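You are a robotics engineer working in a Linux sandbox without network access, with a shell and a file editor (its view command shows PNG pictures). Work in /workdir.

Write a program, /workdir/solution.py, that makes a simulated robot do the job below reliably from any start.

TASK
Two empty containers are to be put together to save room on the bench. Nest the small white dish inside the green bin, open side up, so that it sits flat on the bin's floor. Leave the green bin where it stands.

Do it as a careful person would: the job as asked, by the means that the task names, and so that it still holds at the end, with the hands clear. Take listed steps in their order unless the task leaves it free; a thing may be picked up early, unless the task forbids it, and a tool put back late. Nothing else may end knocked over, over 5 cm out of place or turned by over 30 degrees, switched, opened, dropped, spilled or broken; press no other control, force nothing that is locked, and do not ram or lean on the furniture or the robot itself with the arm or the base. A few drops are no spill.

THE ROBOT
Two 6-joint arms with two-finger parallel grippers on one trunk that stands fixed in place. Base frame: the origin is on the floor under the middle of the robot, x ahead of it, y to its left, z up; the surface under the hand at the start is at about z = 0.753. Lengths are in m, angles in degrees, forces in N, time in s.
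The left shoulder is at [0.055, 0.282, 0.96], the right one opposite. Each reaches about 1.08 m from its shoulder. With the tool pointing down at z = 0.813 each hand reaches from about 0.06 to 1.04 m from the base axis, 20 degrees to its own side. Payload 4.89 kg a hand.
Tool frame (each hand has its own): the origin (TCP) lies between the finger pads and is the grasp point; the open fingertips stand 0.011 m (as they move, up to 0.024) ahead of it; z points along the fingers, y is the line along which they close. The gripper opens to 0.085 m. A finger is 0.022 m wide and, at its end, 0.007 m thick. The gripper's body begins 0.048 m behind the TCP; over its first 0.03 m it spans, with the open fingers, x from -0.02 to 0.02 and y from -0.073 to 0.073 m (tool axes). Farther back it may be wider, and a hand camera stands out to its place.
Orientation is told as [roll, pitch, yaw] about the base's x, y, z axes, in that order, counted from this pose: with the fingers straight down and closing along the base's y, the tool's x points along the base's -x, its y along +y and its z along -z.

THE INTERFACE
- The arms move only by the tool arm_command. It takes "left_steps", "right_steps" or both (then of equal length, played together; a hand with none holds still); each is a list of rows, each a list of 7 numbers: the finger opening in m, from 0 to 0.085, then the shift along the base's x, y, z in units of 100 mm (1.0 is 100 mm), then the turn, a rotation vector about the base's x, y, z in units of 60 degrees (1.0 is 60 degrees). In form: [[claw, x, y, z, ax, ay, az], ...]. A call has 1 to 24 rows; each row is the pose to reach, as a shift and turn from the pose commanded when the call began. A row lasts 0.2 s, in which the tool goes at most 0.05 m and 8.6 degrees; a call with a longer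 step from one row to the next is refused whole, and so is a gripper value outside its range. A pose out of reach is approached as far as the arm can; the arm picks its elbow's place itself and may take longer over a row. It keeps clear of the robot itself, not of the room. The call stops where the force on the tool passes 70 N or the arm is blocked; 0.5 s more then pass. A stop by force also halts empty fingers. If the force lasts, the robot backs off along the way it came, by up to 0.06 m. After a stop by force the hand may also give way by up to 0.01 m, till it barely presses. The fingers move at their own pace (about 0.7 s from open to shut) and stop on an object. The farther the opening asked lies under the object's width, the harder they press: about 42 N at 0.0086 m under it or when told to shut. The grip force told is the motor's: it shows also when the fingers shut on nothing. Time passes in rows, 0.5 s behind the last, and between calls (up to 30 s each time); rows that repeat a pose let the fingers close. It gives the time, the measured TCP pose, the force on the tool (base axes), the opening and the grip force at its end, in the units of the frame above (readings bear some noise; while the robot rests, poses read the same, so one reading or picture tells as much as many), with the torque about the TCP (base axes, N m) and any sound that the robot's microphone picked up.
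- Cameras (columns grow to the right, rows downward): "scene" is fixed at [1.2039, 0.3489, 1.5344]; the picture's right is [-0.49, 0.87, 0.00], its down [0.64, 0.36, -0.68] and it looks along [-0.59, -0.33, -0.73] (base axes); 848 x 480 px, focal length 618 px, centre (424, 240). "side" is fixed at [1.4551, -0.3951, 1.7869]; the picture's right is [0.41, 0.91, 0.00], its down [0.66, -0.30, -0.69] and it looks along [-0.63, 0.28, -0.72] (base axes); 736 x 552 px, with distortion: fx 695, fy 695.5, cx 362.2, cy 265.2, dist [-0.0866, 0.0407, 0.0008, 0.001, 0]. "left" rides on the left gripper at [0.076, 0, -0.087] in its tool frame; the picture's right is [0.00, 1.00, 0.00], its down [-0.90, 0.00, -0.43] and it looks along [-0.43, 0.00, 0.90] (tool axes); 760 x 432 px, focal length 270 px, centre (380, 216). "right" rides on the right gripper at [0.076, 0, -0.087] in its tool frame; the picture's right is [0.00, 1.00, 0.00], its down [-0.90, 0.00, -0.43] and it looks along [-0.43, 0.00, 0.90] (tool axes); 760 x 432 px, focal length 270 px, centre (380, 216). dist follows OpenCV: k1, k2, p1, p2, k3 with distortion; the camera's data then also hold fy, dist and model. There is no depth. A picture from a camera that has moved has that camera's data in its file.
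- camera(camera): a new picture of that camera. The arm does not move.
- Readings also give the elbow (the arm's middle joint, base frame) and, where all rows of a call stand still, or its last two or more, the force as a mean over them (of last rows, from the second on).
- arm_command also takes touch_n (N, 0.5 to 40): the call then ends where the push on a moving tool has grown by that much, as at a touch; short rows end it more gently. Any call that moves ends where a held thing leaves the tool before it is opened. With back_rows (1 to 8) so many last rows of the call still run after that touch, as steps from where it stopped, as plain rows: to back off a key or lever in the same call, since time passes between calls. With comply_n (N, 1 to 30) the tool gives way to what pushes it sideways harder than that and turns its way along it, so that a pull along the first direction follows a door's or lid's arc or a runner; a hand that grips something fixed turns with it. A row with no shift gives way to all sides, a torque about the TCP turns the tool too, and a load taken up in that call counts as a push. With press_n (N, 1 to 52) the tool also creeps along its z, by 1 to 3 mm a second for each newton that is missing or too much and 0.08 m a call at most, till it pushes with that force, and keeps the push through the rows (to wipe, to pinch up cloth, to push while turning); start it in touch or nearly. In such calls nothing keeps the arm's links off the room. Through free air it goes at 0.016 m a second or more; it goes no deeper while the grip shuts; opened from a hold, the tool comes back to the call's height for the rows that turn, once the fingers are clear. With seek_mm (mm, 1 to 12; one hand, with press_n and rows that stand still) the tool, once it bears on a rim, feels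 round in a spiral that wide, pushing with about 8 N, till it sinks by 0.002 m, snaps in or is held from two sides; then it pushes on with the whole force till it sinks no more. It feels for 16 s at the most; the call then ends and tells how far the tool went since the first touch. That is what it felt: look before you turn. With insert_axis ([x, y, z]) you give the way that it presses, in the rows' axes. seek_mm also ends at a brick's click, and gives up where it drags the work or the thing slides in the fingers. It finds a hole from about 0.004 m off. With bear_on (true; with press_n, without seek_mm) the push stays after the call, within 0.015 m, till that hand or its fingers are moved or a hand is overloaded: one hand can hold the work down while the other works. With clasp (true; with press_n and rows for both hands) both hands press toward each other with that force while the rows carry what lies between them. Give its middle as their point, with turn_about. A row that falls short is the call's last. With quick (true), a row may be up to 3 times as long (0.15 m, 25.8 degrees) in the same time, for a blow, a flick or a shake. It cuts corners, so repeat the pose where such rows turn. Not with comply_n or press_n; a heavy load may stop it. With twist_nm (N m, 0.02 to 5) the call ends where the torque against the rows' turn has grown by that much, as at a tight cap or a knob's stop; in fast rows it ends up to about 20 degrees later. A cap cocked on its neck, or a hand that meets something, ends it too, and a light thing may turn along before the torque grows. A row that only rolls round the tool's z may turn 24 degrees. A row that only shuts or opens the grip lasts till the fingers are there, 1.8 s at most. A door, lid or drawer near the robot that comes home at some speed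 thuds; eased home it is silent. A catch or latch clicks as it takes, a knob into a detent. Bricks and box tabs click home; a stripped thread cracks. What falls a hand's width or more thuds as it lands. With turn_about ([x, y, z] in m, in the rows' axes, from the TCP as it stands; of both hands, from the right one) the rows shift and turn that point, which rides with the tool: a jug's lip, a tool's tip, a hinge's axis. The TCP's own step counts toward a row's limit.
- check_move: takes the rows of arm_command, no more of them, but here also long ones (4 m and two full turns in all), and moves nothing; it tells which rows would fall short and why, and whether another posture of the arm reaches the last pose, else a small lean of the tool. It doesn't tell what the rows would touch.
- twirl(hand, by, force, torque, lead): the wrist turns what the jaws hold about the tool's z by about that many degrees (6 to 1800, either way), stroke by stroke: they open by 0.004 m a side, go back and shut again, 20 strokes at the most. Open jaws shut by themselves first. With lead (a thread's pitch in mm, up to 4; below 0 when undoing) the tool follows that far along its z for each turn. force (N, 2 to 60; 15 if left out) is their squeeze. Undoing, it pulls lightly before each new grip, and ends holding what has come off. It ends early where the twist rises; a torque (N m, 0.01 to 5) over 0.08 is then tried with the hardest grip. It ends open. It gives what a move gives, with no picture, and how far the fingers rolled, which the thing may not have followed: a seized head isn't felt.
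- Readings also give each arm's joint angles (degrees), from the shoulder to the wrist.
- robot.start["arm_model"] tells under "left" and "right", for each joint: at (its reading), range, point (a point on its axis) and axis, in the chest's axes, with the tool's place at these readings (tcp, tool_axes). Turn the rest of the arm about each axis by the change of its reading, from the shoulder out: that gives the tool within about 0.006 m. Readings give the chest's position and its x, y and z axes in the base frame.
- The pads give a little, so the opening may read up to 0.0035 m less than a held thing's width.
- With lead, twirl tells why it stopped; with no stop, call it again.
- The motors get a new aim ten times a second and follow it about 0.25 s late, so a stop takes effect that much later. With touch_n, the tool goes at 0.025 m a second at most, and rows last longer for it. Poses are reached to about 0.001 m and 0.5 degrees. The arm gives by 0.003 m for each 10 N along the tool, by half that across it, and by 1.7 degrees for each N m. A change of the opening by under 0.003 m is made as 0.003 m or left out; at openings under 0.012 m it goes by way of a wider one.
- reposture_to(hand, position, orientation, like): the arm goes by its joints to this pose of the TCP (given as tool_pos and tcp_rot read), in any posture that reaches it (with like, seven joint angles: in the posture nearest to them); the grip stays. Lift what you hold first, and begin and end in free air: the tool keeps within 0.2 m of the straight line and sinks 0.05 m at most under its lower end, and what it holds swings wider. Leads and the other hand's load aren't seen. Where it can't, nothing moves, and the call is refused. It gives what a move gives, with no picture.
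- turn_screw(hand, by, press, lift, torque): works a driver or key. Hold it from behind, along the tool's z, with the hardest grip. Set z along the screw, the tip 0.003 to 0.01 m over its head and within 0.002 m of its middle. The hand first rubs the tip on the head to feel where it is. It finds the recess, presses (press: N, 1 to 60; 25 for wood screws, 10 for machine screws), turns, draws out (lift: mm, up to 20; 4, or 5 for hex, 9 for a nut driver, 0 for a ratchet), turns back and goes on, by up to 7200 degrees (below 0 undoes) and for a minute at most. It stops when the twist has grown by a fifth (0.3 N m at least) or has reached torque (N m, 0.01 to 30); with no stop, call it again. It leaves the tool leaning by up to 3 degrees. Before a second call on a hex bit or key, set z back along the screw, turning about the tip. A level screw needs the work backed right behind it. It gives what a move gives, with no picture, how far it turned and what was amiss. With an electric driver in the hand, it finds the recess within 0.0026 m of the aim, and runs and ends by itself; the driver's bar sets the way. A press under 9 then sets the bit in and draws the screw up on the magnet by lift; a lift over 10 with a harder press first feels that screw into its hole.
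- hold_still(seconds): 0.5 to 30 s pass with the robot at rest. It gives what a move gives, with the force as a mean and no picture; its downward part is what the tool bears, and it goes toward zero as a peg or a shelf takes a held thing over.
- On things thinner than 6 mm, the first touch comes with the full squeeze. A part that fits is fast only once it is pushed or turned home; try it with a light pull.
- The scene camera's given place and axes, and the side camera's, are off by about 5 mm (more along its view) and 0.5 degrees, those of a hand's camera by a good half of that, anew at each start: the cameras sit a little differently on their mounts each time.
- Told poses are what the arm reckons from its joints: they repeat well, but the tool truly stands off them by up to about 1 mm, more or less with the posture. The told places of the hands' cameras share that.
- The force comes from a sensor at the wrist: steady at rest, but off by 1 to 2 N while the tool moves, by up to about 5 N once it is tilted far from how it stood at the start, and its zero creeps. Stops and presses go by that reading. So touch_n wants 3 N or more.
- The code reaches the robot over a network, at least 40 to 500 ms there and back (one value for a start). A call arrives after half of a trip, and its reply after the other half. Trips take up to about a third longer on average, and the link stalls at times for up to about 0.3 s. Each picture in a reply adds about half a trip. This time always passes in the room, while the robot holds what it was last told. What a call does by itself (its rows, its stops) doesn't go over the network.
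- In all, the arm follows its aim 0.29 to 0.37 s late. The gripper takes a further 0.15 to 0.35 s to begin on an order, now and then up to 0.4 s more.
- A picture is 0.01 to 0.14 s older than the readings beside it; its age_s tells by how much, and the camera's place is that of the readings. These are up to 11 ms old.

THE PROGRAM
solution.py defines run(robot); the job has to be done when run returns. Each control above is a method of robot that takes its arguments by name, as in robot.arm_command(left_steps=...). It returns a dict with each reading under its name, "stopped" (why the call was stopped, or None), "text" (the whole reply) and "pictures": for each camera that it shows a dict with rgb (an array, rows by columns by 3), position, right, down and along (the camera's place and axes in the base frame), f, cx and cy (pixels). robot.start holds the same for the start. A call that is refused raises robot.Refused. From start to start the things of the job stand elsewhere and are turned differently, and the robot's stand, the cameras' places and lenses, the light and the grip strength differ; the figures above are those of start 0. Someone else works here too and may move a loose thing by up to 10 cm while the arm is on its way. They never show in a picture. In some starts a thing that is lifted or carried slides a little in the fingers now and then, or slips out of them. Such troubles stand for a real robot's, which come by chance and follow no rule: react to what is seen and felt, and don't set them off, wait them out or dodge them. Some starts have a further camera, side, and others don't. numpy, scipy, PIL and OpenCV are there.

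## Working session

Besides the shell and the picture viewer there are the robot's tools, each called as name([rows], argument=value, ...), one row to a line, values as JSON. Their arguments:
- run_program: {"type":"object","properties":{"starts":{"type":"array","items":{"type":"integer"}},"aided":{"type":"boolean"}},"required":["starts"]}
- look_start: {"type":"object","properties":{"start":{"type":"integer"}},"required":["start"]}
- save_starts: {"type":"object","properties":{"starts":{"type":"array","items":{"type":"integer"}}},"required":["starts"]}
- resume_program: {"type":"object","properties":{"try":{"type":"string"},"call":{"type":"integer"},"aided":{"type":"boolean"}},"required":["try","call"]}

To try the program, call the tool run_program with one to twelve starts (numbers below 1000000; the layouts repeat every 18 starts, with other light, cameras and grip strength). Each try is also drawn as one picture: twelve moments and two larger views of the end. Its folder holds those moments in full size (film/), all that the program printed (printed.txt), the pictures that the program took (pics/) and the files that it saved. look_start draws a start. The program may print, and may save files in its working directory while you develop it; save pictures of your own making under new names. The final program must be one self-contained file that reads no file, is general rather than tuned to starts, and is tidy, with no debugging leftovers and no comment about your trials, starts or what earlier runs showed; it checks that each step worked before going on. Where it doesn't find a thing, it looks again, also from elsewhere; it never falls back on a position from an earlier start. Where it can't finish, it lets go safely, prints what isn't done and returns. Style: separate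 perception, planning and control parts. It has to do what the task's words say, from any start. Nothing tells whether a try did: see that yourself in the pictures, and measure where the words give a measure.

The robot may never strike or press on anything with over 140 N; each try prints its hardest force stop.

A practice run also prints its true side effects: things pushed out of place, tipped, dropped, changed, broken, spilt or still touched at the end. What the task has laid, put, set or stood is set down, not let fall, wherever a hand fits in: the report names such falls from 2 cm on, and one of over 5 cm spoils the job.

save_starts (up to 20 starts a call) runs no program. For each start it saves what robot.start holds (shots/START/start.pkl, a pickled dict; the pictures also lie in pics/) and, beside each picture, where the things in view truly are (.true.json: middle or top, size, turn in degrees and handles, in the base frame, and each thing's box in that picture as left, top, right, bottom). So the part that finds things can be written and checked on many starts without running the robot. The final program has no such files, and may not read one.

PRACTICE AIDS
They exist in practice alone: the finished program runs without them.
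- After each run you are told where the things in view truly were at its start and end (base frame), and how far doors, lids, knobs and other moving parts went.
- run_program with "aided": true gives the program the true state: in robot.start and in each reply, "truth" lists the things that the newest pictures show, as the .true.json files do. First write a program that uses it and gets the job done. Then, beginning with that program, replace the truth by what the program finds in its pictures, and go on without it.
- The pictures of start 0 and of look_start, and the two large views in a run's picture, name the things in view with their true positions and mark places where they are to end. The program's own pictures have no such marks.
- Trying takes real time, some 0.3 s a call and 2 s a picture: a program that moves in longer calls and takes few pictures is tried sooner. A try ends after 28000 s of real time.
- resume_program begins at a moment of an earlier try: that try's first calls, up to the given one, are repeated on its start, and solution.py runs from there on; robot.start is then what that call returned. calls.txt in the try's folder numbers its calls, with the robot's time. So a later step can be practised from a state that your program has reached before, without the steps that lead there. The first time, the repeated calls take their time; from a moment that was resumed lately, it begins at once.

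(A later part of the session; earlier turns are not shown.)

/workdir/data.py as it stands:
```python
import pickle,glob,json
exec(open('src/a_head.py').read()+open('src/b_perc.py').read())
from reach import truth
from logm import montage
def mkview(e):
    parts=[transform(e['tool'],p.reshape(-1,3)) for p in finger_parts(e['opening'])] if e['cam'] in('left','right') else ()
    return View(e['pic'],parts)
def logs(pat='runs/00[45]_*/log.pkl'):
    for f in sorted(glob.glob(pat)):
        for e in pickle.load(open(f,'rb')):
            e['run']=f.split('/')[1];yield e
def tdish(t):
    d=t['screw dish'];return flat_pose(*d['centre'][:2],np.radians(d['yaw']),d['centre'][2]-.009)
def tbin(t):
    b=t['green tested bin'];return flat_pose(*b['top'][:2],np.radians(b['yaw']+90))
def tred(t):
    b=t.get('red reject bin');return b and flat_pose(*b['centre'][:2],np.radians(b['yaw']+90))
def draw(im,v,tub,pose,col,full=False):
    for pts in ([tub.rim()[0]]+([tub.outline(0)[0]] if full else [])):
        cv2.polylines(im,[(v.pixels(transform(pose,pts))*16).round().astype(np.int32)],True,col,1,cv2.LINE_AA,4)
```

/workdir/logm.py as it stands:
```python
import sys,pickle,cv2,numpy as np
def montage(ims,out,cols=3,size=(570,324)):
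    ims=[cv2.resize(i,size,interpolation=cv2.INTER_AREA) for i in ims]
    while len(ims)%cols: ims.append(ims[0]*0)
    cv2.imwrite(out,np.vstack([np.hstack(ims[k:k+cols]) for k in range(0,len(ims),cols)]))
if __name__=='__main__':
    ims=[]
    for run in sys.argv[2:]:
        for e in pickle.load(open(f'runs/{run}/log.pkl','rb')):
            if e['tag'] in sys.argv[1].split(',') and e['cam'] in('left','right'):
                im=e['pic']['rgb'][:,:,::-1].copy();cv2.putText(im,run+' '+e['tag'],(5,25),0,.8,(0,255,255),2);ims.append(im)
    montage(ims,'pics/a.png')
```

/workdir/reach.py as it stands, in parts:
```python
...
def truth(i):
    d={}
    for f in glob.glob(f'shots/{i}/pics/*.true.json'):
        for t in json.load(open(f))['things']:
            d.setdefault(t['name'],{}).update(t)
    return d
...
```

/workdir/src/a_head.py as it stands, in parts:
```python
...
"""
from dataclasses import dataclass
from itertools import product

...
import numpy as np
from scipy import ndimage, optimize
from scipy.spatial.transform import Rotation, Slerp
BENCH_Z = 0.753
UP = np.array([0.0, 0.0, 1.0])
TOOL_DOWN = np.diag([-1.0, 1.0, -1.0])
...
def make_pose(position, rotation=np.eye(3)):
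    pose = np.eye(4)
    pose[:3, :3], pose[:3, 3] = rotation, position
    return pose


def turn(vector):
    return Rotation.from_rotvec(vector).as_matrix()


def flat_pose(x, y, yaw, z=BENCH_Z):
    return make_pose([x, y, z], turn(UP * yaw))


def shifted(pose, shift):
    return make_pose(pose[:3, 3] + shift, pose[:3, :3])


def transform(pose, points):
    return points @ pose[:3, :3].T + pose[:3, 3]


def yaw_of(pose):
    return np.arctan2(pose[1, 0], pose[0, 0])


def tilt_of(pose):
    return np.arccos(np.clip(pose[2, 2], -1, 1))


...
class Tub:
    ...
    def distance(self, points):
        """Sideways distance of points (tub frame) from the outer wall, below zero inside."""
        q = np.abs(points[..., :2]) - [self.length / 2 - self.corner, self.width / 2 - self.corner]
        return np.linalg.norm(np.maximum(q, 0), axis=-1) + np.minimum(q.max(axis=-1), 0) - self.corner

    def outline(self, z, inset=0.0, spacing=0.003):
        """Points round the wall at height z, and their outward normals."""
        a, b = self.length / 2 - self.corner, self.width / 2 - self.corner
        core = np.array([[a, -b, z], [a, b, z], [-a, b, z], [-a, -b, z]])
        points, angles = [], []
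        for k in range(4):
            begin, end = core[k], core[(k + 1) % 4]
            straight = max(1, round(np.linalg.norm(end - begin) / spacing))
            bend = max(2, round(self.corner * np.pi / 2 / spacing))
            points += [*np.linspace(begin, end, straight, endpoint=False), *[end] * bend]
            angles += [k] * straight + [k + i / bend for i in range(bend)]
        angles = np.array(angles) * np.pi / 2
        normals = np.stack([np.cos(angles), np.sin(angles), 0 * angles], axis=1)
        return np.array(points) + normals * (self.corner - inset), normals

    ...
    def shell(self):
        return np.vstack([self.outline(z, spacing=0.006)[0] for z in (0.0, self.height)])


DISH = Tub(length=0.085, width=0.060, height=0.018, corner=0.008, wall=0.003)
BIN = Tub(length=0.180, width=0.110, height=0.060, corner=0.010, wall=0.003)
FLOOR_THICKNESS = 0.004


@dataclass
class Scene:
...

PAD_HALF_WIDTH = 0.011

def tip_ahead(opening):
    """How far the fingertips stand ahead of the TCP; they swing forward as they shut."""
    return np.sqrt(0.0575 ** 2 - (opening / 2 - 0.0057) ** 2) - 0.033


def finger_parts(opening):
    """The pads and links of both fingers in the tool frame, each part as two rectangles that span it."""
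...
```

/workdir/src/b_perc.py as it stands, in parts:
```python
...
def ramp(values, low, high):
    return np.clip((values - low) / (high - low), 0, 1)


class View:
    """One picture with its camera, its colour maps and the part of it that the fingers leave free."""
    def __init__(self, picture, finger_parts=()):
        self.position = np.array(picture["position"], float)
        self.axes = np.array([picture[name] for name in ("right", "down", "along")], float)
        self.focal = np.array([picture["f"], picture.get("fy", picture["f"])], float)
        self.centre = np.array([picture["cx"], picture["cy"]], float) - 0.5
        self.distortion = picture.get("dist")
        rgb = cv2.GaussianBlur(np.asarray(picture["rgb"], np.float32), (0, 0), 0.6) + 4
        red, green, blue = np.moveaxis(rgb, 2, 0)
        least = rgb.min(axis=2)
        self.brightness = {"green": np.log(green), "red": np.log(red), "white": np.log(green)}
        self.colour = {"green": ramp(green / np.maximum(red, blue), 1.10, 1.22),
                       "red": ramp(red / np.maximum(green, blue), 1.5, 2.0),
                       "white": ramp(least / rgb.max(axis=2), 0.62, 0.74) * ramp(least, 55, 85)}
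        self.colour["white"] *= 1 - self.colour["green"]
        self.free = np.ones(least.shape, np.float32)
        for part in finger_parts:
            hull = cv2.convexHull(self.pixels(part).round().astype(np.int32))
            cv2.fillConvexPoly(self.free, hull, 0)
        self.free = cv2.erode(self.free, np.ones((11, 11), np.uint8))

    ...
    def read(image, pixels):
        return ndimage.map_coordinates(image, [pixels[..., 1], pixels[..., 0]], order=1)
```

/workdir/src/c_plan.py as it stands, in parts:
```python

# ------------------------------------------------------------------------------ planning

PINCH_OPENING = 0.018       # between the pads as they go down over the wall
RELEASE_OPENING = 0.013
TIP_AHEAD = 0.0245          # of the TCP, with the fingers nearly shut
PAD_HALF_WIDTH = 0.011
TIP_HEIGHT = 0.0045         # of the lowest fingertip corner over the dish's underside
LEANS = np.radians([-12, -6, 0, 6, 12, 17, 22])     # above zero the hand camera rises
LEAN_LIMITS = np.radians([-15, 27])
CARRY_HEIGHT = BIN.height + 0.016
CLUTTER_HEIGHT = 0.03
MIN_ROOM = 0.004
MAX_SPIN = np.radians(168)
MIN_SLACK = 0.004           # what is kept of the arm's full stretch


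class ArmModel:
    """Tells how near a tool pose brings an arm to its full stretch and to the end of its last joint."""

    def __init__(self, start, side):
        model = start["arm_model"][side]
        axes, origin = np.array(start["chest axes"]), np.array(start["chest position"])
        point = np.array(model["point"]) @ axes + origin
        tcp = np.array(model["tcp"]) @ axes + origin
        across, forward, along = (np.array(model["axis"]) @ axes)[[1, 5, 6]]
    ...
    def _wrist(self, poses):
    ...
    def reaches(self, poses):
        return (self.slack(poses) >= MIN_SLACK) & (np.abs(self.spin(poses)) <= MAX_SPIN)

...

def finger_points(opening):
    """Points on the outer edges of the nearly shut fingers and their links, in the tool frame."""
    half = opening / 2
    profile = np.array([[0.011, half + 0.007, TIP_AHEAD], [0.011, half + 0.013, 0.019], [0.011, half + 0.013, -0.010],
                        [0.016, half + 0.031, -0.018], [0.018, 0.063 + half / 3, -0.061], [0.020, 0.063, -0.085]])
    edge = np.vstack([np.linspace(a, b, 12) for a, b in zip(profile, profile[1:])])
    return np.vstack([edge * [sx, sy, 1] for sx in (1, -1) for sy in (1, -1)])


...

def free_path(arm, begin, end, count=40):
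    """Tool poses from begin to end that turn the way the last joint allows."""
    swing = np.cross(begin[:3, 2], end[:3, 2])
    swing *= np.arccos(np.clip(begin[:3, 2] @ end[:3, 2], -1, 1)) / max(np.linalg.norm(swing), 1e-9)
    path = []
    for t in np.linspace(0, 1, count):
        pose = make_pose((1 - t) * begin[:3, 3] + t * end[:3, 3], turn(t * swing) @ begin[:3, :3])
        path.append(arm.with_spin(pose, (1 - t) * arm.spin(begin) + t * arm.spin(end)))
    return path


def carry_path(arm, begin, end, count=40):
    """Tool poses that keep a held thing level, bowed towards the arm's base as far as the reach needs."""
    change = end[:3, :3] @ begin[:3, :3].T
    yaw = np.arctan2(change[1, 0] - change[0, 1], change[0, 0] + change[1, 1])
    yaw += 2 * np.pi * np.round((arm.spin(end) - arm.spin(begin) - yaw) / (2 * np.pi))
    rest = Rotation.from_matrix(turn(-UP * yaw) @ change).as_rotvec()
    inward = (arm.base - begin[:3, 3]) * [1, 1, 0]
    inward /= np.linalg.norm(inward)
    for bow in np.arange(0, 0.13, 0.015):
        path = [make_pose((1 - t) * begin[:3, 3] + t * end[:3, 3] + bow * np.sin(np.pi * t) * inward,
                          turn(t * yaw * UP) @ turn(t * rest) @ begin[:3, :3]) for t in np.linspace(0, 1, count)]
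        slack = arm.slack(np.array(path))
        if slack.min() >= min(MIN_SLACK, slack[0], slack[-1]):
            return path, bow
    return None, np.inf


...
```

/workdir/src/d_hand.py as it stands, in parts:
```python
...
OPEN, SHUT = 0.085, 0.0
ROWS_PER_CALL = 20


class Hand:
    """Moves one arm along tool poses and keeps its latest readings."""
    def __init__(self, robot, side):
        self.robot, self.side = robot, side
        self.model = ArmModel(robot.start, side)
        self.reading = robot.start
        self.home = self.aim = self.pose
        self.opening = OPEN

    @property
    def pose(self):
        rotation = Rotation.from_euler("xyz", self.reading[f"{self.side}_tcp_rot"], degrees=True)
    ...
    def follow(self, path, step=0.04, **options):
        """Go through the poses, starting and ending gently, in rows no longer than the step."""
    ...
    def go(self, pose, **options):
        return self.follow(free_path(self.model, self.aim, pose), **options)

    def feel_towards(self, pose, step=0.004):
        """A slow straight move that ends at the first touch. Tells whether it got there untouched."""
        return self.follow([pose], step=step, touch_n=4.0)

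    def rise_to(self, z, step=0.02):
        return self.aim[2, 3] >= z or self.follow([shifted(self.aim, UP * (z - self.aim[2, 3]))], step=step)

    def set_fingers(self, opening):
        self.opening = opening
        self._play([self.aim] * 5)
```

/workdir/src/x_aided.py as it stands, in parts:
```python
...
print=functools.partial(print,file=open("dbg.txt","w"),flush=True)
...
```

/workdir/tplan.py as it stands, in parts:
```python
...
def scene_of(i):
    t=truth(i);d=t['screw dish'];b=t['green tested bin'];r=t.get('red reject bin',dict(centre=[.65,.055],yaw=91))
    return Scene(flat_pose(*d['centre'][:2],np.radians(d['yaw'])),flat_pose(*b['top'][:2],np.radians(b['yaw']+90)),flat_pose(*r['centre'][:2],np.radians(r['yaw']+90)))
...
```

View /workdir/pics/a.png

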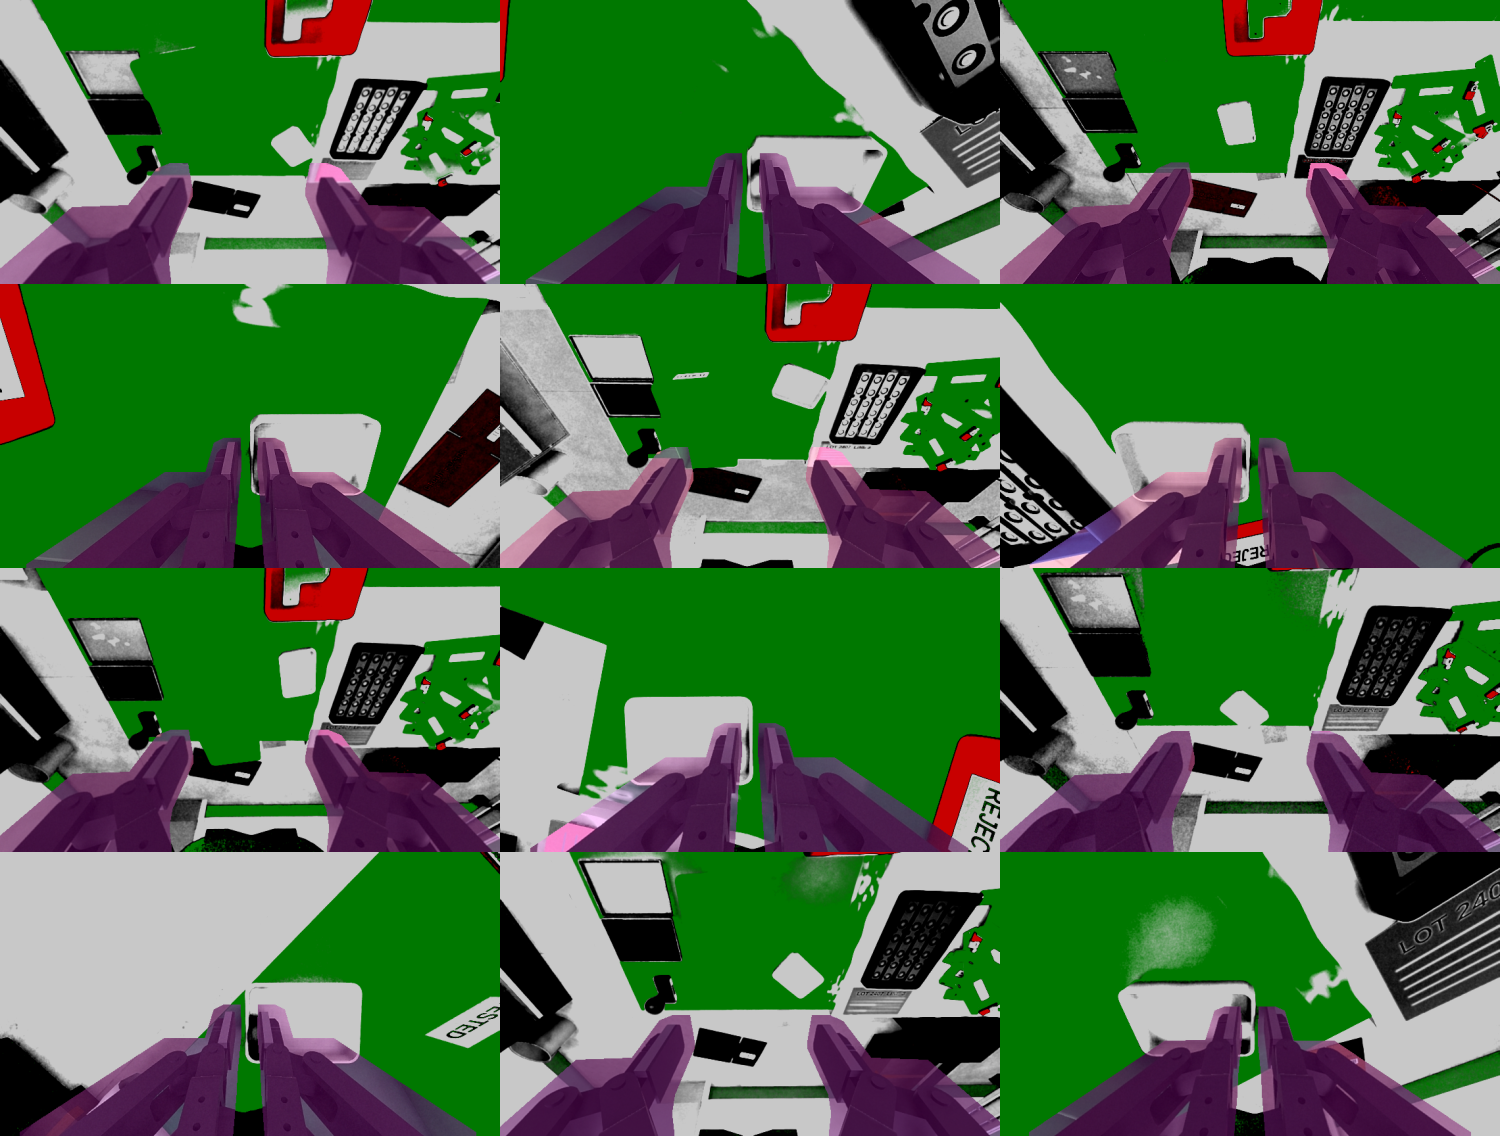

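```bash
cd /workdir; cat >> src/b_perc.py <<'E'

def hidden_by(tub_pose, points, eye):
    """Which points a bin at this pose hides from the eye."""
    into = np.linalg.inv(tub_pose)
    points, eye = transform(into, points), transform(into, eye)
    share = np.clip((BIN.height - points[..., 2:]) / (eye[2] - points[..., 2:]), 0, 1)
    ray = (eye - points) * share
    outside = [BIN.distance(points + t * ray) > -BIN.wall / 2 for t in (0, 0.35, 0.7, 1)]
    return np.any(outside, axis=0) & ~np.all(outside, axis=0)


def visible(view, points, bins=()):
    seen = view.read(view.free, view.pixels(points)) > 0.5
    for pose in bins:
        seen &= ~hidden_by(pose, points, view.position)
    return seen


def level_candidates(view, tub, colour, z, area, count):
    """Likely poses of a level tub with its underside at height z: where its rim shows as a bright line."""
    cell = 0.002
    middle, radius = area
    steps = np.arange(-radius, radius, cell)
    xs, ys = np.meshgrid(steps, steps)
    pixels = view.pixels(np.stack([middle[0] + xs, middle[1] + ys, 0 * xs + z + tub.height], axis=-1))
    free = view.read(view.free, pixels)
    layers = np.dstack([view.read(view.brightness[colour], pixels), view.read(view.colour[colour], pixels) * free, free])
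    size, centre = len(steps), radius / cell
    a, b = (int(round((side - tub.wall) / 2 / cell)) for side in (tub.length, tub.width))
    scores = []
    yaws = np.arange(0, 180, 3)
    for yaw in yaws:
        spin = cv2.getRotationMatrix2D((centre, centre), float(yaw), 1)
        light, match, free = np.moveaxis(cv2.warpAffine(layers, spin, (size, size)), 2, 0)
        gate = cv2.dilate(match, np.ones((3, 3))) * (cv2.erode(free, np.ones((7, 7))) > 0.9)
        sides = []
        for axis, half, span in ((1, a, (1, 2 * b - 7)), (0, b, (2 * a - 7, 1))):
            ridge = light - np.maximum(np.roll(light, 2, axis), np.roll(light, -2, axis))
            line = cv2.blur(cv2.dilate(np.clip(ridge / 0.12, -0.3, 1) * gate, np.ones((3, 1) if axis == 0 else (1, 3))), span)
            sides += [np.roll(line, half, axis), np.roll(line, -half, axis)]
        score = np.mean(sides, axis=0) * cv2.blur(np.ascontiguousarray(match), (2 * a - 5, 2 * b - 5))
        scores.append(cv2.warpAffine(score, spin, (size, size), flags=cv2.INTER_LINEAR | cv2.WARP_INVERSE_MAP))
    best, which = np.max(scores, axis=0), np.argmax(scores, axis=0)
    poses = []
    for _ in range(count):
        row, col = np.unravel_index(np.argmax(best), best.shape)
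        poses.append(flat_pose(middle[0] + steps[col], middle[1] + steps[row], np.radians(yaws[which[row, col]]), z))
        cv2.circle(best, (int(col), int(row)), 6, -1.0, -1)
    return poses


@dataclass
class Fit:
    pose: np.ndarray
    seen: float         # share of the rim that is in view
    found: float        # share of that where a bright line runs along it

    @property
    def quality(self):
        return self.found * min(1, self.seen / 0.8) ** 0.5

    @property
    def good(self):
        return self.found > 0.7 and self.seen > 0.4


def rim_ridges(view, tub, colour, pose, search, bins):
    """For each rim point: how far across the rim the nearest bright line lies, and whether there is one."""
    points, normals = tub.rim()
    points, tangents = transform(pose, points), np.cross(UP, normals) @ pose[:3, :3].T
    pixels = view.pixels(points)
    along = view.pixels(points + 0.001 * tangents) - pixels
    across = along[:, ::-1] * [1, -1] / np.linalg.norm(along, axis=1, keepdims=True)
    scale = view.focal[0] / ((points - view.position) @ view.axes[2]).clip(0.02)
    offsets = np.linspace(-1, 1, 41) * np.maximum(search * scale, 2.0)[:, None]
    flank = np.maximum(0.0028 * scale, 2.0)[:, None]
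    spots = [pixels[:, None] + (offsets + side * flank)[..., None] * across[:, None] for side in (0, -1, 1)]
    light = [sum(view.read(view.brightness[colour], spot + k * along[:, None]) for k in (-1, 0, 1)) / 3 for spot in spots]
    ridge = (light[0] - np.maximum(light[1], light[2])) * view.read(view.colour[colour], spots[0])
    ridge *= np.minimum(view.read(view.free, spots[1]), view.read(view.free, spots[2])) > 0.5
    peak = np.argmax(ridge * (1 - 0.4 * np.linspace(-1, 1, 41) ** 2), axis=1)
    rows = np.arange(len(points))
    seen = visible(view, points, bins)
    return pixels + offsets[rows, peak, None] * across, across, scale, seen, seen & (ridge[rows, peak] > 0.035)


def nudged(pose, change):
    return make_pose(pose[:3, 3] + change[:3], turn(change[3:]) @ pose[:3, :3])


LEVEL = np.array([0.05, 0.05, 0.002, 0.003, 0.003, 0.5])    # how far a fit may stray, in shift and turn
LOOSE = np.array([0.02, 0.02, 0.02, 0.2, 0.2, 0.2])


def fit_rim(views, tub, colour, guess, play=LEVEL, searches=(0.008, 0.004, 0.002), bins=()):
    """Move the guess till the tub's rim lies on the bright lines of the pictures."""
    rim, change = tub.rim()[0], np.zeros(6)

    def misses(change, marks):
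        points = transform(nudged(guess, change), rim)
        return np.concatenate([((view.pixels(points) - spots) * across).sum(axis=1)[hit] / np.maximum(0.0008 * scale[hit], 0.8)
                               for view, (spots, across, scale, _, hit) in zip(views, marks)])

    for search in searches:
        marks = [rim_ridges(view, tub, colour, nudged(guess, change), search, bins) for view in views]
        if sum(mark[4].sum() for mark in marks) < 12:
            return Fit(guess, 0.0, 0.0)
        change = optimize.least_squares(lambda c: np.concatenate([misses(c, marks), c / play]), change,
                                        loss="cauchy", x_scale=[1, 1, 1, 20, 20, 20], max_nfev=15).x
    seen = np.array([mark[3] for mark in marks])
    on_line = (np.abs(misses(change, marks)) < 1.5).sum()
    return Fit(nudged(guess, change), seen.any(axis=0).mean(), on_line / seen.sum())


def find_level(view, tub, colour, z, area, bins=()):
    fits = [fit_rim([view], tub, colour, guess, searches=(0.005, 0.002), bins=bins)
            for guess in level_candidates(view, tub, colour, z, area, 4)]
    return max(fits, key=lambda fit: fit.quality)

E
cat > t1.py <<'E'
exec(open('data.py').read())
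import time
AREA=(np.array([.75,0.]),.45)
def err(f,T):
    d=(f.pose[:3,3]-T[:3,3])*1000;y=(np.degrees(yaw_of(f.pose)-yaw_of(T))+90)%180-90
    return f'{d[0]:5.0f}{d[1]:5.0f}{d[2]:3.0f}{y:4.0f} s{f.seen:.2f} f{f.found:.2f}'+(' ' if f.good else '?')+('!' if np.hypot(*d[:2])>20 else ' ')
def row(name,v,t,area):
    t0=time.time()
    b=find_level(v,BIN,'green',BENCH_Z,area);d=find_level(v,DISH,'white',BENCH_Z,area,[b.pose]);r=find_level(v,BIN,'red',BENCH_Z,area)
    return f"{name:10s} bin {err(b,tbin(t))} dish {err(d,tdish(t))} red {err(r,tred(t)) if tred(t) is not None else ''} {time.time()-t0:.1f}"
if __name__=='__main__':
  for i in range(18):
    s=pickle.load(open(f'shots/{i}/start.pkl','rb'))
    for c in ('scene','side'): print(row(f'{i} {c}',View(s['pictures'][c]),truth(i),AREA))
  for e in logs():
    if e['tag']=='survey' and e['cam']=='right': print(row(e['run'][4:],mkview(e),e['truth'],(np.array([.83,0]),.3)))
E
python3 t1.py
```

```text
0 scene    bin     3    3  0   1 s1.00 f1.00   dish     2    2  0  -0 s1.00 f1.00   red     3    2 -2   0 s1.00 f0.74   2.7
0 side     bin    -3    0  3   1 s1.00 f0.92   dish    -6    0 -0  -0 s1.00 f0.80   red    -5    1 -5  -0 s1.00 f0.80   2.9
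1 scene    bin     3   -7  8  -1 s1.00 f0.94   dish     2   -3  1  -1 s1.00 f0.63?  red     6   -5  7  -1 s1.00 f0.84   2.5
1 side     bin    10    4 10   0 s1.00 f0.96   dish     5    2  4  -0 s1.00 f0.98   red     2    2  0  -0 s1.00 f0.74   2.2
2 scene    bin    -3    4  7  -0 s1.00 f1.00   dish    -6    6  1  -0 s1.00 f0.92   red    -2    3  7  -0 s1.00 f0.85   2.7
2 side     bin     3   -8  1   0 s1.00 f0.77   dish     3   -9 -1  -0 s1.00 f0.63?  red   -24    7-42  -1 s1.00 f0.70 ! 2.9
3 scene    bin     9    4  2  -0 s1.00 f0.77   dish     9    6  0   0 s0.91 f0.73   red    11    5 -0  -1 s1.00 f0.81   2.0
3 side     bin    -1    3  8  -0 s1.00 f0.93   dish    -3    0  1  -0 s1.00 f1.00   red    -3    2 -1  -0 s1.00 f0.84   2.3
4 scene    bin     7   -5  7   0 s1.00 f0.94   dish     5   -3  4   0 s1.00 f0.88   red     4   -2  3  -1 s1.00 f0.75   2.2
4 side     bin     2    5  3   0 s1.00 f0.87   dish     0    4  1   1 s1.00 f1.00   red    -0    3 -1   0 s1.00 f0.54?  3.0
5 scene    bin     0   -4  0  -0 s1.00 f0.82   dish     1   -4 -1  -0 s1.00 f0.77   red     2   -4 -0  -1 s1.00 f0.78   2.3
5 side     bin    -1   10  2  -0 s1.00 f0.83   dish    -4    7 -1   0 s1.00 f0.85   red   -22    0-17   2 s1.00 f0.49?! 3.0
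6 scene    bin    -8   -9  1   0 s1.00 f1.00   dish    -9   -9 -1   1 s1.00 f0.89   red    -9  -11 -2   0 s1.00 f0.73   2.7
6 side     bin     0    5  2   0 s1.00 f0.83   dish    -1    3 -1   0 s1.00 f0.85   red   -16   -4-24   0 s1.00 f0.66?  2.8
7 scene    bin     9    1 13   0 s1.00 f0.83   dish    -4    9  1  -0 s1.00 f0.68?  red    -3   13  0  -1 s1.00 f0.56?  2.9
7 side     bin     6   -9  1   1 s1.00 f0.83   dish   -10  -15-13  -0 s1.00 f0.70?  red    -8  -15-13   1 s1.00 f0.65?  2.9
8 scene    bin    -3    5 -0   0 s1.00 f0.91   dish    -2    3 -3  -1 s1.00 f0.96   red    -1    4 -3  -0 s1.00 f0.98   2.9
8 side     bin     4   -0 -0   0 s1.00 f1.00   dish     0   -1 -8  -0 s1.00 f0.92   red    -7   -1-17   0 s1.00 f0.85   2.7
9 scene    bin    -0    2-10  -1 s1.00 f0.89   dish   -14   -4-22  -0 s1.00 f0.79   red   -46  -13-46   1 s1.00 f0.60?! 2.8
9 side     bin    -3    4  3  -0 s1.00 f0.85   dish    -9   11 -5  -1 s1.00 f0.75   red   -15   19-11  -1 s1.00 f0.52?! 3.1
10 scene   bin     3    2  5   0 s1.00 f0.97   dish    -1    6 -1  -0 s1.00 f0.79   red     1    3  1   0 s1.00 f0.72   2.7
10 side    bin    -2   -5  1   1 s1.00 f0.60?  dish    -2   -5 -1   1 s1.00 f0.62?  red   -15    3-19  -3 s1.00 f0.54?  2.7
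11 scene   bin    -0   -5  1   1 s1.00 f1.00   dish    -2   -5 -1   1 s1.00 f0.82   red    -1   -8 -1   1 s1.00 f0.82   2.8
11 side    bin     4    6  1   0 s1.00 f0.80   dish     4    1 -5   0 s1.00 f0.86   red     4    3 -2   0 s1.00 f0.90   2.9
12 scene   bin    -3    5 17   0 s1.00 f0.87   dish   -15   -1 -0   0 s1.00 f0.72   red   -14   -1 -0   0 s1.00 f0.75   2.4
12 side    bin    13   -2  6   0 s1.00 f0.81   dish    -0   13-16  -0 s1.00 f0.67?  red    -3   18-21  -1 s1.00 f0.61?  2.4
13 scene   bin    12   -5  7  -0 s1.00 f0.95   dish     5   -4 -0  -0 s1.00 f0.77   red     9   -6  3  -0 s1.00 f0.74   2.5
13 side    bin    -0   -2  1  -0 s1.00 f0.65?  dish    -2   -2 -0   0 s0.59 f1.00   red    -4    5 -8  -0 s1.00 f0.57?  2.8
14 scene   bin    -1   -3  7  -1 s1.00 f1.00   dish    -2   -5  2  -1 s1.00 f1.00   red    -3   -4  2  -0 s1.00 f0.97   2.5
14 side    bin     0   -8  2  -0 s1.00 f0.83   dish   163   67  5 -70 s1.00 f0.63?! red    -0   -5 -7  -1 s1.00 f0.75   2.8
15 scene   bin   -10    5  4  -0 s1.00 f0.81   dish   -12    8 -1  -1 s1.00 f0.76   red  2.5
15 side    bin    -1    4  0   0 s1.00 f1.00   dish    -4    3 -4  -0 s1.00 f0.99   red  2.6
16 scene   bin    10   -1 10   0 s1.00 f0.88   dish     2    5  2   0 s1.00 f0.80   red     2    7  1  -1 s1.00 f0.74   2.4
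16 side    bin     5   10  7  -0 s1.00 f0.86   dish    -2    3  0   0 s1.00 f0.92   red     2    3  1   1 s1.00 f0.48?  2.6
17 scene   bin     6    1  5  -0 s1.00 f0.94   dish     2    4 -0  -1 s1.00 f0.72   red     4    5 -0  -1 s1.00 f0.75   2.2
17 side    bin     6   -0  4   1 s1.00 f0.95   dish    -6   -5 -9  -0 s1.00 f0.91   red   -25   -8-29   0 s1.00 f0.69?! 2.8
start0     bin    -1    2 10   0 s0.97 f0.99   dish     2    1  4  -1 s1.00 f0.82   red    -0    1  7  -0 s0.38 f0.77?  1.0
start13    bin     0    0  0   0 s0.89 f0.99   dish     0    0 -1   0 s1.00 f1.00   red     0   -1 -1   0 s0.38 f0.83?  1.4
start15    bin    -0    3  7   0 s0.87 f0.99   dish     0    3  5   0 s1.00 f0.91   red    -1    1  6   0 s0.54 f0.83   1.3
start8     bin    -3    2  3   0 s0.86 f0.96   dish    -1    2  1  -0 s1.00 f0.84   red    -2    1  2  -0 s0.37 f0.77?  1.4
start1     bin    -0    0 -0   0 s0.82 f1.00   dish     3   -1 -6  -0 s1.00 f0.82   red     1   -2 -4   0 s0.56 f0.82   1.4
start14    bin     0    1  4  -1 s0.87 f0.99   dish     2    1  4  -1 s1.00 f1.00   red     2    2  5  -1 s0.38 f0.77?  1.3
start16    bin    -3    2  3   0 s1.00 f1.00   dish    -2    0 -0   0 s1.00 f1.00   red    -2   -0  0   0 s0.37 f0.76?  1.3
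start3     bin     1    2  6   0 s0.85 f0.99   dish     3    1  3   1 s1.00 f0.80   red     2   -0  3   0 s0.56 f0.83   1.3
start4     bin    -5   -0  9   0 s0.71 f1.00   dish    -3   -0  4   1 s1.00 f0.89   red    94  213  0  14 s0.00 f0.00?! 1.3
start5     bin    -1    3  1   0 s1.00 f1.00   dish    -1    2  1   0 s1.00 f0.98   red     6   -9  0  -1 s0.00 f0.00?  1.3
start7     bin    -4   -2  6   0 s1.00 f1.00   dish    -4   -1  4  -0 s1.00 f0.86   red   260  155  0  -1 s0.00 f0.00?! 1.4
start9     bin    -3   -1 -2  -0 s0.83 f0.99   dish    -3   -2 -3  -0 s1.00 f0.97   red    -2   -3 -1   0 s0.37 f0.78?  1.4
```

```bash
cd /workdir; python3 - <<'E'
s=open('src/b_perc.py').read()
old=s[s.index("        change = optimize.least_squares"):s.index("    seen = np.array([mark[3]")]
new='''        for _ in range(5):
            miss = misses(change, marks)
            slope = np.column_stack([(misses(change + step, marks) - miss) / 1e-5 for step in np.eye(6) * 1e-5])
            weighted = slope.T * EVIDENCE / (1 + (miss * 0.002 / search) ** 2)
            change = change - np.linalg.solve(weighted @ slope + np.diag(play ** -2.0), weighted @ miss + change / play ** 2)
'''
s=s.replace(old,new)
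s=s.replace("LEVEL = np.array","EVIDENCE = 0.15                                             # weight of a rim point; neighbours err alike\nLEVEL = np.array")
s=s.replace('''        self.free = np.ones(least''','''        self.near = {name: cv2.dilate(match, np.ones((5, 5), np.uint8)) for name, match in self.colour.items()}
        self.free = np.ones(least''')
s=s.replace("* view.read(view.colour[colour], spots[0])","* view.read(view.near[colour], spots[0])")
open('src/b_perc.py','w').write(s)
E
cat > t2.py <<'E'
exec(open('data.py').read())
# size calibration: joint fit of camera offset (per run+hand) and rim size
import collections
for tub,col,tf,tags in((DISH,'white',tdish,('survey','hover','near','down','shut','lift1','lift2','over','half','up')),(BIN,'green',tbin,('survey','over','half','touch','up','end'))):
    obs=[];fo=collections.defaultdict(list)
    for e in logs():
        if e['cam'] in('left','right') and e['tag'] in tags and e['truth']['screw dish']['tilt']==0:
            v=mkview(e);T=tf(e['truth']);bins=[tbin(e['truth'])] if tub is DISH else []
            f=fit_rim([v],tub,col,T,bins=bins);fo[e['tag']].append((f.seen,f.found,np.linalg.norm(f.pose[:2,3]-T[:2,3])*1000))
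            if f.found>.6:
                m=rim_ridges(v,tub,col,f.pose,.002,bins);obs.append((e['run']+e['cam'],v,T,m))
    for k,a in fo.items(): a=np.array(a);print(k,len(a),'seen min/med',a[:,0].min().round(2),np.median(a[:,0]).round(2),'found',np.sort(a[:,1])[:3].round(2),np.median(a[:,1]).round(2),'err max',a[:,2].max().round(1))
    keys=sorted({o[0] for o in obs});rim,nor=tub.rim()
    def res(x):
        out=[]
        for k,v,T,(sp,ac,sc,_,hit) in obs:
            o=x[3+6*keys.index(k):][:6]
            P=transform(T,rim+nor*[x[0],x[1],0]+[0,0,x[2]])
            L=(P-v.position)@v.axes.T;L=(L-o[:3])@turn(o[3:])
            out.append((((L[:,:2]/L[:,2:]*v.focal+v.centre)-sp)*ac).sum(1)[hit][::3]/sc[hit][::3]*1000)
        return np.concatenate(out+[(x[3:].reshape(-1,6)/[.003,.003,.003,.005,.005,.005]).ravel()])
    r=optimize.least_squares(res,np.zeros(3+6*len(keys)),loss='soft_l1',max_nfev=8)
    print(col,'extra half length, half width, height (mm)',r.x[:3]*1000,'rms',np.median(np.abs(r.fun)),'cam offs sd',(r.x[3:].reshape(-1,6)*[1e3,1e3,1e3,57,57,57]).std(0).round(2),'mean',(r.x[3:].reshape(-1,6)*[1e3,1e3,1e3,57,57,57]).mean(0).round(2))
E
python3 t2.py
```

```text
survey 12 seen min/med 1.0 1.0 found [0.8  0.8  0.82] 0.9 err max 5.3
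hover 17 seen min/med 0.8 0.88 found [0.77 0.97 0.99] 1.0 err max 5.5
near 17 seen min/med 0.26 0.75 found [0.77 0.82 0.85] 0.94 err max 8.9
down 12 seen min/med 0.7 0.72 found [0.85 0.88 0.94] 0.97 err max 5.6
shut 12 seen min/med 0.5 0.55 found [0.75 0.83 0.83] 0.94 err max 6.5
lift1 12 seen min/med 0.5 0.55 found [0.73 0.84 0.88] 0.97 err max 6.2
lift2 12 seen min/med 0.5 0.57 found [0.73 0.81 0.88] 0.98 err max 6.3
over 8 seen min/med 0.0 0.56 found [0.   0.63 0.85] 0.88 err max 5.4
half 9 seen min/med 0.0 0.59 found [0.   0.62 0.72] 0.88 err max 6.0
up 10 seen min/med 0.0 0.89 found [0.   0.75 0.81] 0.9 err max 5.0
white extra half length, half width, height (mm) [0.08423068 0.03161095 2.04379272] rms 0.2861047935375305 cam offs sd [1.53 2.19 3.71 0.12 0.08 0.12] mean [-0.24  1.13 -0.47  0.04 -0.01  0.  ]
survey 12 seen min/med 0.72 0.87 found [0.98 0.98 0.99] 0.99 err max 4.6
over 8 seen min/med 0.6 0.66 found [0.72 0.79 0.79] 0.85 err max 5.2
half 9 seen min/med 0.59 0.62 found [0.67 0.93 0.99] 0.99 err max 5.0
touch 10 seen min/med 0.41 0.59 found [0.84 0.86 0.87] 0.93 err max 4.9
up 10 seen min/med 0.62 0.66 found [0.85 0.89 0.98] 0.99 err max 5.1
end 10 seen min/med 0.57 0.79 found [0.9  0.91 0.99] 0.99 err max 6.8
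green extra half length, half width, height (mm) [0.41999016 0.37527674 0.79086564] rms 0.26856394592295957 cam offs sd [1.65 2.46 3.28 0.08 0.11 0.08] mean [-0.09  0.11  1.21 -0.02 -0.02  0.01]
```

```bash
cd /workdir; python3 - <<'E'
s=open('src/a_head.py').read()
s=s.replace("from scipy import ndimage, optimize","from scipy import ndimage")
s=s.replace("from dataclasses import dataclass\n","from dataclasses import dataclass, replace\nfrom functools import lru_cache\n")
s=s.replace("corner=0.010, wall=0.003)","corner=0.010, wall=0.0025)")
s=s.replace('''    def outline(self, z,''','''    def room(self, points):
        """Distance of points (tub frame) from the walls."""
        sideways = np.abs(self.distance(points) + self.wall / 2) - self.wall / 2
        return np.hypot(np.maximum(sideways, 0), np.maximum(points[..., 2] - self.height, 0))

    def outline(self, z,''')
old=s[s.index("@dataclass\nclass Scene"):s.index("PAD_HALF_WIDTH =")]
new='''DISH_SHELL = DISH.shell()
DISH_MIDDLE = UP * DISH.height / 2
LEVEL_TILT = np.radians(6)


def middle_of(dish):
    return transform(dish, DISH_MIDDLE)


def lowest(pose, points):
    return transform(pose, points)[:, 2].min()


def inside(bin_pose, point):
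    return BIN.distance(transform(np.linalg.inv(bin_pose), point)) < 0


@dataclass
class Scene:
    """What is known of the bench: poses of the dish and the bins, and where other things stand."""
    dish: np.ndarray = None
    bin: np.ndarray = None
    red_bin: np.ndarray = None
    clutter: object = None

    @property
    def bins(self):
        return [pose for pose in (self.bin, self.red_bin) if pose is not None]

    def room(self, points):
        """The least distance of the points from the bins' walls."""
        return min(BIN.room(transform(np.linalg.inv(pose), points)).min() for pose in self.bins)

    def ground(self, point):
        return BENCH_Z + FLOOR_THICKNESS * any(inside(pose, point) for pose in self.bins)

    def nested(self):
        """Whether the dish lies open side up and flat on the green bin's floor."""
        points = transform(np.linalg.inv(self.bin) @ self.dish, DISH_SHELL)
        return (tilt_of(self.dish) < LEVEL_TILT and BIN.distance(points).max() < 0.002
                and points[:, 2].min() < FLOOR_THICKNESS + 0.008)


'''
s=s.replace(old,new)
s=s.replace("FLOOR_THICKNESS = 0.004\n\n\n","FLOOR_THICKNESS = 0.004\n")
s+='''
def edges(corners_a, corners_b, spacing=0.004):
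    return np.vstack([np.linspace(a, b, int(np.linalg.norm(b - a) / spacing) + 2) for a, b in zip(corners_a, corners_b)])


@lru_cache
def finger_points(opening):
    """Points along the outer edges of the fingers and their links, in the tool frame."""
    lines = [edges([a[1], a[2], (a[1] + a[2]) / 2, a[0], a[3]], [b[1], b[2], (b[1] + b[2]) / 2, b[0], b[3]])
             for a, b in finger_parts(opening)]
    return np.vstack(lines)


@lru_cache
def hand_points(opening):
    """The fingers with the gripper's body, the box on its one side and the camera on the other."""
    angles = np.linspace(0, 2 * np.pi, 16, endpoint=False)
    body = [[0.039 * np.cos(a), 0.039 * np.sin(a), z] for a in angles for z in (-0.10, -0.125, -0.15, -0.18)]
    box = product(np.linspace(-0.057, -0.025, 5), np.linspace(-0.017, 0.017, 5), (-0.082, -0.10, -0.12))
    camera = [[x, y, z] for x, z in edges([[0.066, -0.092], [0.088, -0.081]], [[0.088, -0.081], [0.101, -0.104]], 0.008)
              for y in (-0.013, 0, 0.013)]
    return np.vstack([finger_points(opening), body, list(box), camera])

'''
open('src/a_head.py','w').write(s)

s=open('src/b_perc.py').read()
s=s.replace('''    return make_pose(pose[:3, 3] + change[:3], turn(change[3:]) @ pose[:3, :3])''','''    return pose @ make_pose(change[:3], turn(change[3:]))''')
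old=s[s.index("EVIDENCE ="):s.index("def fit_rim")]
s=s.replace(old,'''EVIDENCE = 0.15             # weight of one rim point, since neighbours err alike
# How far a fit may stray from its guess, as shifts and turns along the tub's own axes.
LEVEL = np.array([0.05, 0.05, 0.002, 0.003, 0.003, 0.5])
ANY_HEIGHT = np.array([0.05, 0.05, 0.05, 0.003, 0.003, 0.5])
ANY_TILT = np.array([0.01, 0.01, 0.01, 0.1, 0.1, 0.1])


''')
s=s.replace('''ramp(least, 55, 85)}''','''ramp(least / bright, 0.26, 0.40)}''').replace('''        least = rgb.min(axis=2)
''','''        least = rgb.min(axis=2)
        bright = max(np.percentile(least, 98), 160)
''').replace('''                       "white": ramp''','''                       "blue": ramp(blue / red, 1.3, 1.7) * (blue > green),
                       "white": ramp''')
s+='''
def find_level_tub(views, tub, colour, z, area, bins=(), least=0.7):
    """The pose of a level tub that fits all the pictures best, or None."""
    guesses = [find_level(view, tub, colour, z, area, bins) for view in views]
    fits = [fit_rim(views, tub, colour, guess.pose, bins=bins) for guess in guesses if guess.found > 0.4]
    fits = [fit for fit in fits if fit.found > least and fit.seen > 0.35 and abs(fit.pose[2, 3] - z) < 0.012]
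    if not fits:
        return None
    pose = max(fits, key=lambda fit: fit.quality).pose
    return flat_pose(pose[0, 3], pose[1, 3], yaw_of(pose), z)


def camera_shift(views, tools, bin_pose):
    """How far a hand camera stands off its given place (tool axes), from views of the bin at several wrist turns."""
    rows, places = [], []
    for view, tool in zip(views, tools):
        fit = fit_rim([view], BIN, "green", bin_pose, ANY_HEIGHT)
        if fit.good:
            rows.append(np.hstack([np.eye(3)[:, :2], -tool[:3, :3]]))
            places.append(fit.pose[:3, 3] - bin_pose[:3, 3])
    if len(rows) < 2:
        return None
    matrix = np.vstack([*rows, 0.15 * np.eye(5)[2:]])
    wanted = np.concatenate([*places, np.zeros(3)])
    solution = np.linalg.lstsq(matrix, wanted, rcond=None)[0]
    agree = np.abs(matrix @ solution - wanted).max() < 0.003
    return solution[2:] if agree and np.linalg.norm(solution[2:]) < 0.015 else None


def silhouettes(view, middles, rotations):
    """Points round the outline that the dish shows to the camera, for many poses at once."""
    sight = middles - view.position
    sight /= np.linalg.norm(sight, axis=1, keepdims=True)
    first = np.cross(sight, view.axes[1])
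    first /= np.linalg.norm(first, axis=1, keepdims=True)
    angles = np.linspace(0, 2 * np.pi, 16, endpoint=False)[:, None]
    outward = (np.cos(angles) * first[:, None] + np.sin(angles) * np.cross(sight, first)[:, None]) @ rotations
    core = np.sign(outward) * [DISH.length / 2 - DISH.corner, DISH.width / 2 - DISH.corner, DISH.height / 2]
    core[..., :2] += DISH.corner * outward[..., :2] / (np.linalg.norm(outward[..., :2], axis=-1, keepdims=True) + 1e-9)
    corners = core @ rotations.transpose(0, 2, 1)
    sides = np.roll(corners, -1, axis=1) - corners
    normals = np.cross(sides, sight[:, None])
    lengths = np.linalg.norm(normals, axis=-1) + 1e-9
    ends = np.cumsum(lengths, axis=1)
    marks = ends[:, -1:] * (np.arange(40) + 0.5) / 40
    side = (marks[:, :, None] > ends[:, None, :]).sum(axis=2)
    rows = np.arange(len(middles))[:, None]
    share = 1 - (ends[rows, side] - marks) / lengths[rows, side]
    points = middles[:, None] + corners[rows, side] + share[..., None] * sides[rows, side]
    return points, normals[rows, side] / lengths[rows, side, None], ends[:, -1]


def outline_scores(views, bins, middles, rotations, blur):
    """How much of the dish's outline has white inside and something else outside, for many poses at once."""
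    total = np.zeros(len(middles))
    for view in views:
        points, normals, length = silhouettes(view, middles, rotations)
        scale = view.focal[0] / np.linalg.norm(middles.mean(axis=0) - view.position)
        white = cv2.GaussianBlur(view.colour["white"], (0, 0), 0.6 * blur * scale)
        inner, outer = points - blur * normals, points + blur * normals
        within, without = view.read(white, view.pixels(inner)), view.read(white, view.pixels(outer))
        seen = visible(view, inner, bins)
        total += length * (seen * (within - without - 0.5 * (1 - within))).mean(axis=1)
    solid = middles[:, None] + (DISH_SHELL[::3] - DISH_MIDDLE) @ rotations.transpose(0, 2, 1)
    faults = np.maximum(BENCH_Z - 0.002 - solid[..., 2].min(axis=1), 0)
    for pose in bins:
        local = transform(np.linalg.inv(pose), solid)
        depth, side = np.maximum(BIN.height - local[..., 2], 0), BIN.distance(local) + BIN.wall / 2
        faults += np.minimum(np.minimum(depth, side).max(axis=1), np.minimum(depth, -side).max(axis=1)).clip(0)
    return total / len(views) / (2 * (DISH.length + DISH.width)) - 20 * faults


def white_places(views, bins, area):
    """Points over the bench that look white in every picture that sees them and have green near them."""
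    middle, radius = area
    steps = np.arange(-radius, radius, 0.006)
    points = np.stack(np.meshgrid(middle[0] + steps, middle[1] + steps, BENCH_Z + np.arange(0.012, 0.08, 0.009)), axis=-1)
    points = points.reshape(-1, 3)
    votes, against, framed = np.zeros((3, len(points)))
    for view in views:
        pixels, seen = view.pixels(points), visible(view, points, bins)
        reach = int(0.11 * view.focal[0] / (view.position[2] - BENCH_Z))
        white = view.read(view.colour["white"], pixels) > 0.5
        votes += seen & white
        against += seen & ~white
        framed += (seen & white) * view.read(cv2.blur(view.colour["green"], (reach, reach)), pixels)
    keep = (votes >= 2) & (against == 0)
    return points[keep], (framed[keep] / votes[keep]) ** 3 + 1e-9


def hollowness(views, bins, dish):
    """How much darker it is just inside the rim than on it, and from how many rim points that is told."""
    rim, inner = (transform(dish, DISH.outline(DISH.height, inset)[0]) for inset in (DISH.wall / 2, DISH.wall + 0.0025))
    steps = []
    for view in views:
        sight = view.position - middle_of(dish)
        if sight @ dish[:3, 2] > 0.3 * np.linalg.norm(sight):
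            seen = visible(view, rim, bins) & visible(view, inner, bins)
            on, under = (view.read(view.brightness["white"], view.pixels(points[seen])) for points in (rim, inner))
            steps += list(on - under)
    return (np.mean(np.clip(steps, -0.1, 0.3)), len(steps)) if steps else (0.0, 0)


HOLLOW = 0.04
TURNED_OVER = make_pose(UP * DISH.height, np.diag([1.0, -1.0, -1.0]))


def find_fallen_dish(views, bins, area, further_views=()):
    """The dish's pose however it lies, or None: first from its outlines, then which of its sides is open."""
    places, weights = white_places(views, bins, area)
    if not len(places):
        return None
    random = np.random.default_rng(0)
    middles = places[random.choice(len(places), 6000, p=weights / weights.sum())]
    rotations = Rotation.from_quat(random.normal(size=(len(middles), 4))).as_matrix()
    for blur, keep, spread in ((0.007, 200, 0.006), (0.006, 150, 0.005), (0.005, 100, 0.004), (0.004, 70, 0.003),
                               (0.004, 50, 0.002), (0.003, 30, 0.0015), (0.003, 15, 0.001), (0.002, 8, 0.0006)):
        best = np.argsort(-outline_scores(views, bins, middles, rotations, blur))[:keep]
        parents = np.resize(best, 1500)
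        noise = random.normal(size=(len(parents), 6)) * spread * (np.arange(len(parents)) >= keep)[:, None]
        middles, rotations = middles[parents] + noise[:, :3], turn(noise[:, 3:] * 35) @ rotations[parents]
    scores = outline_scores(views, bins, middles, rotations, 0.002)
    best = np.argmax(scores)
    if scores[best] < 0.2:
        return None
    pose = make_pose(middles[best] - rotations[best] @ DISH_MIDDLE, rotations[best])
    sides = [pose, pose @ TURNED_OVER]
    votes = [(depth - HOLLOW) * count for depth, count in (hollowness(views, bins, side) for side in sides)]
    pose = sides[int(np.argmax(votes))]
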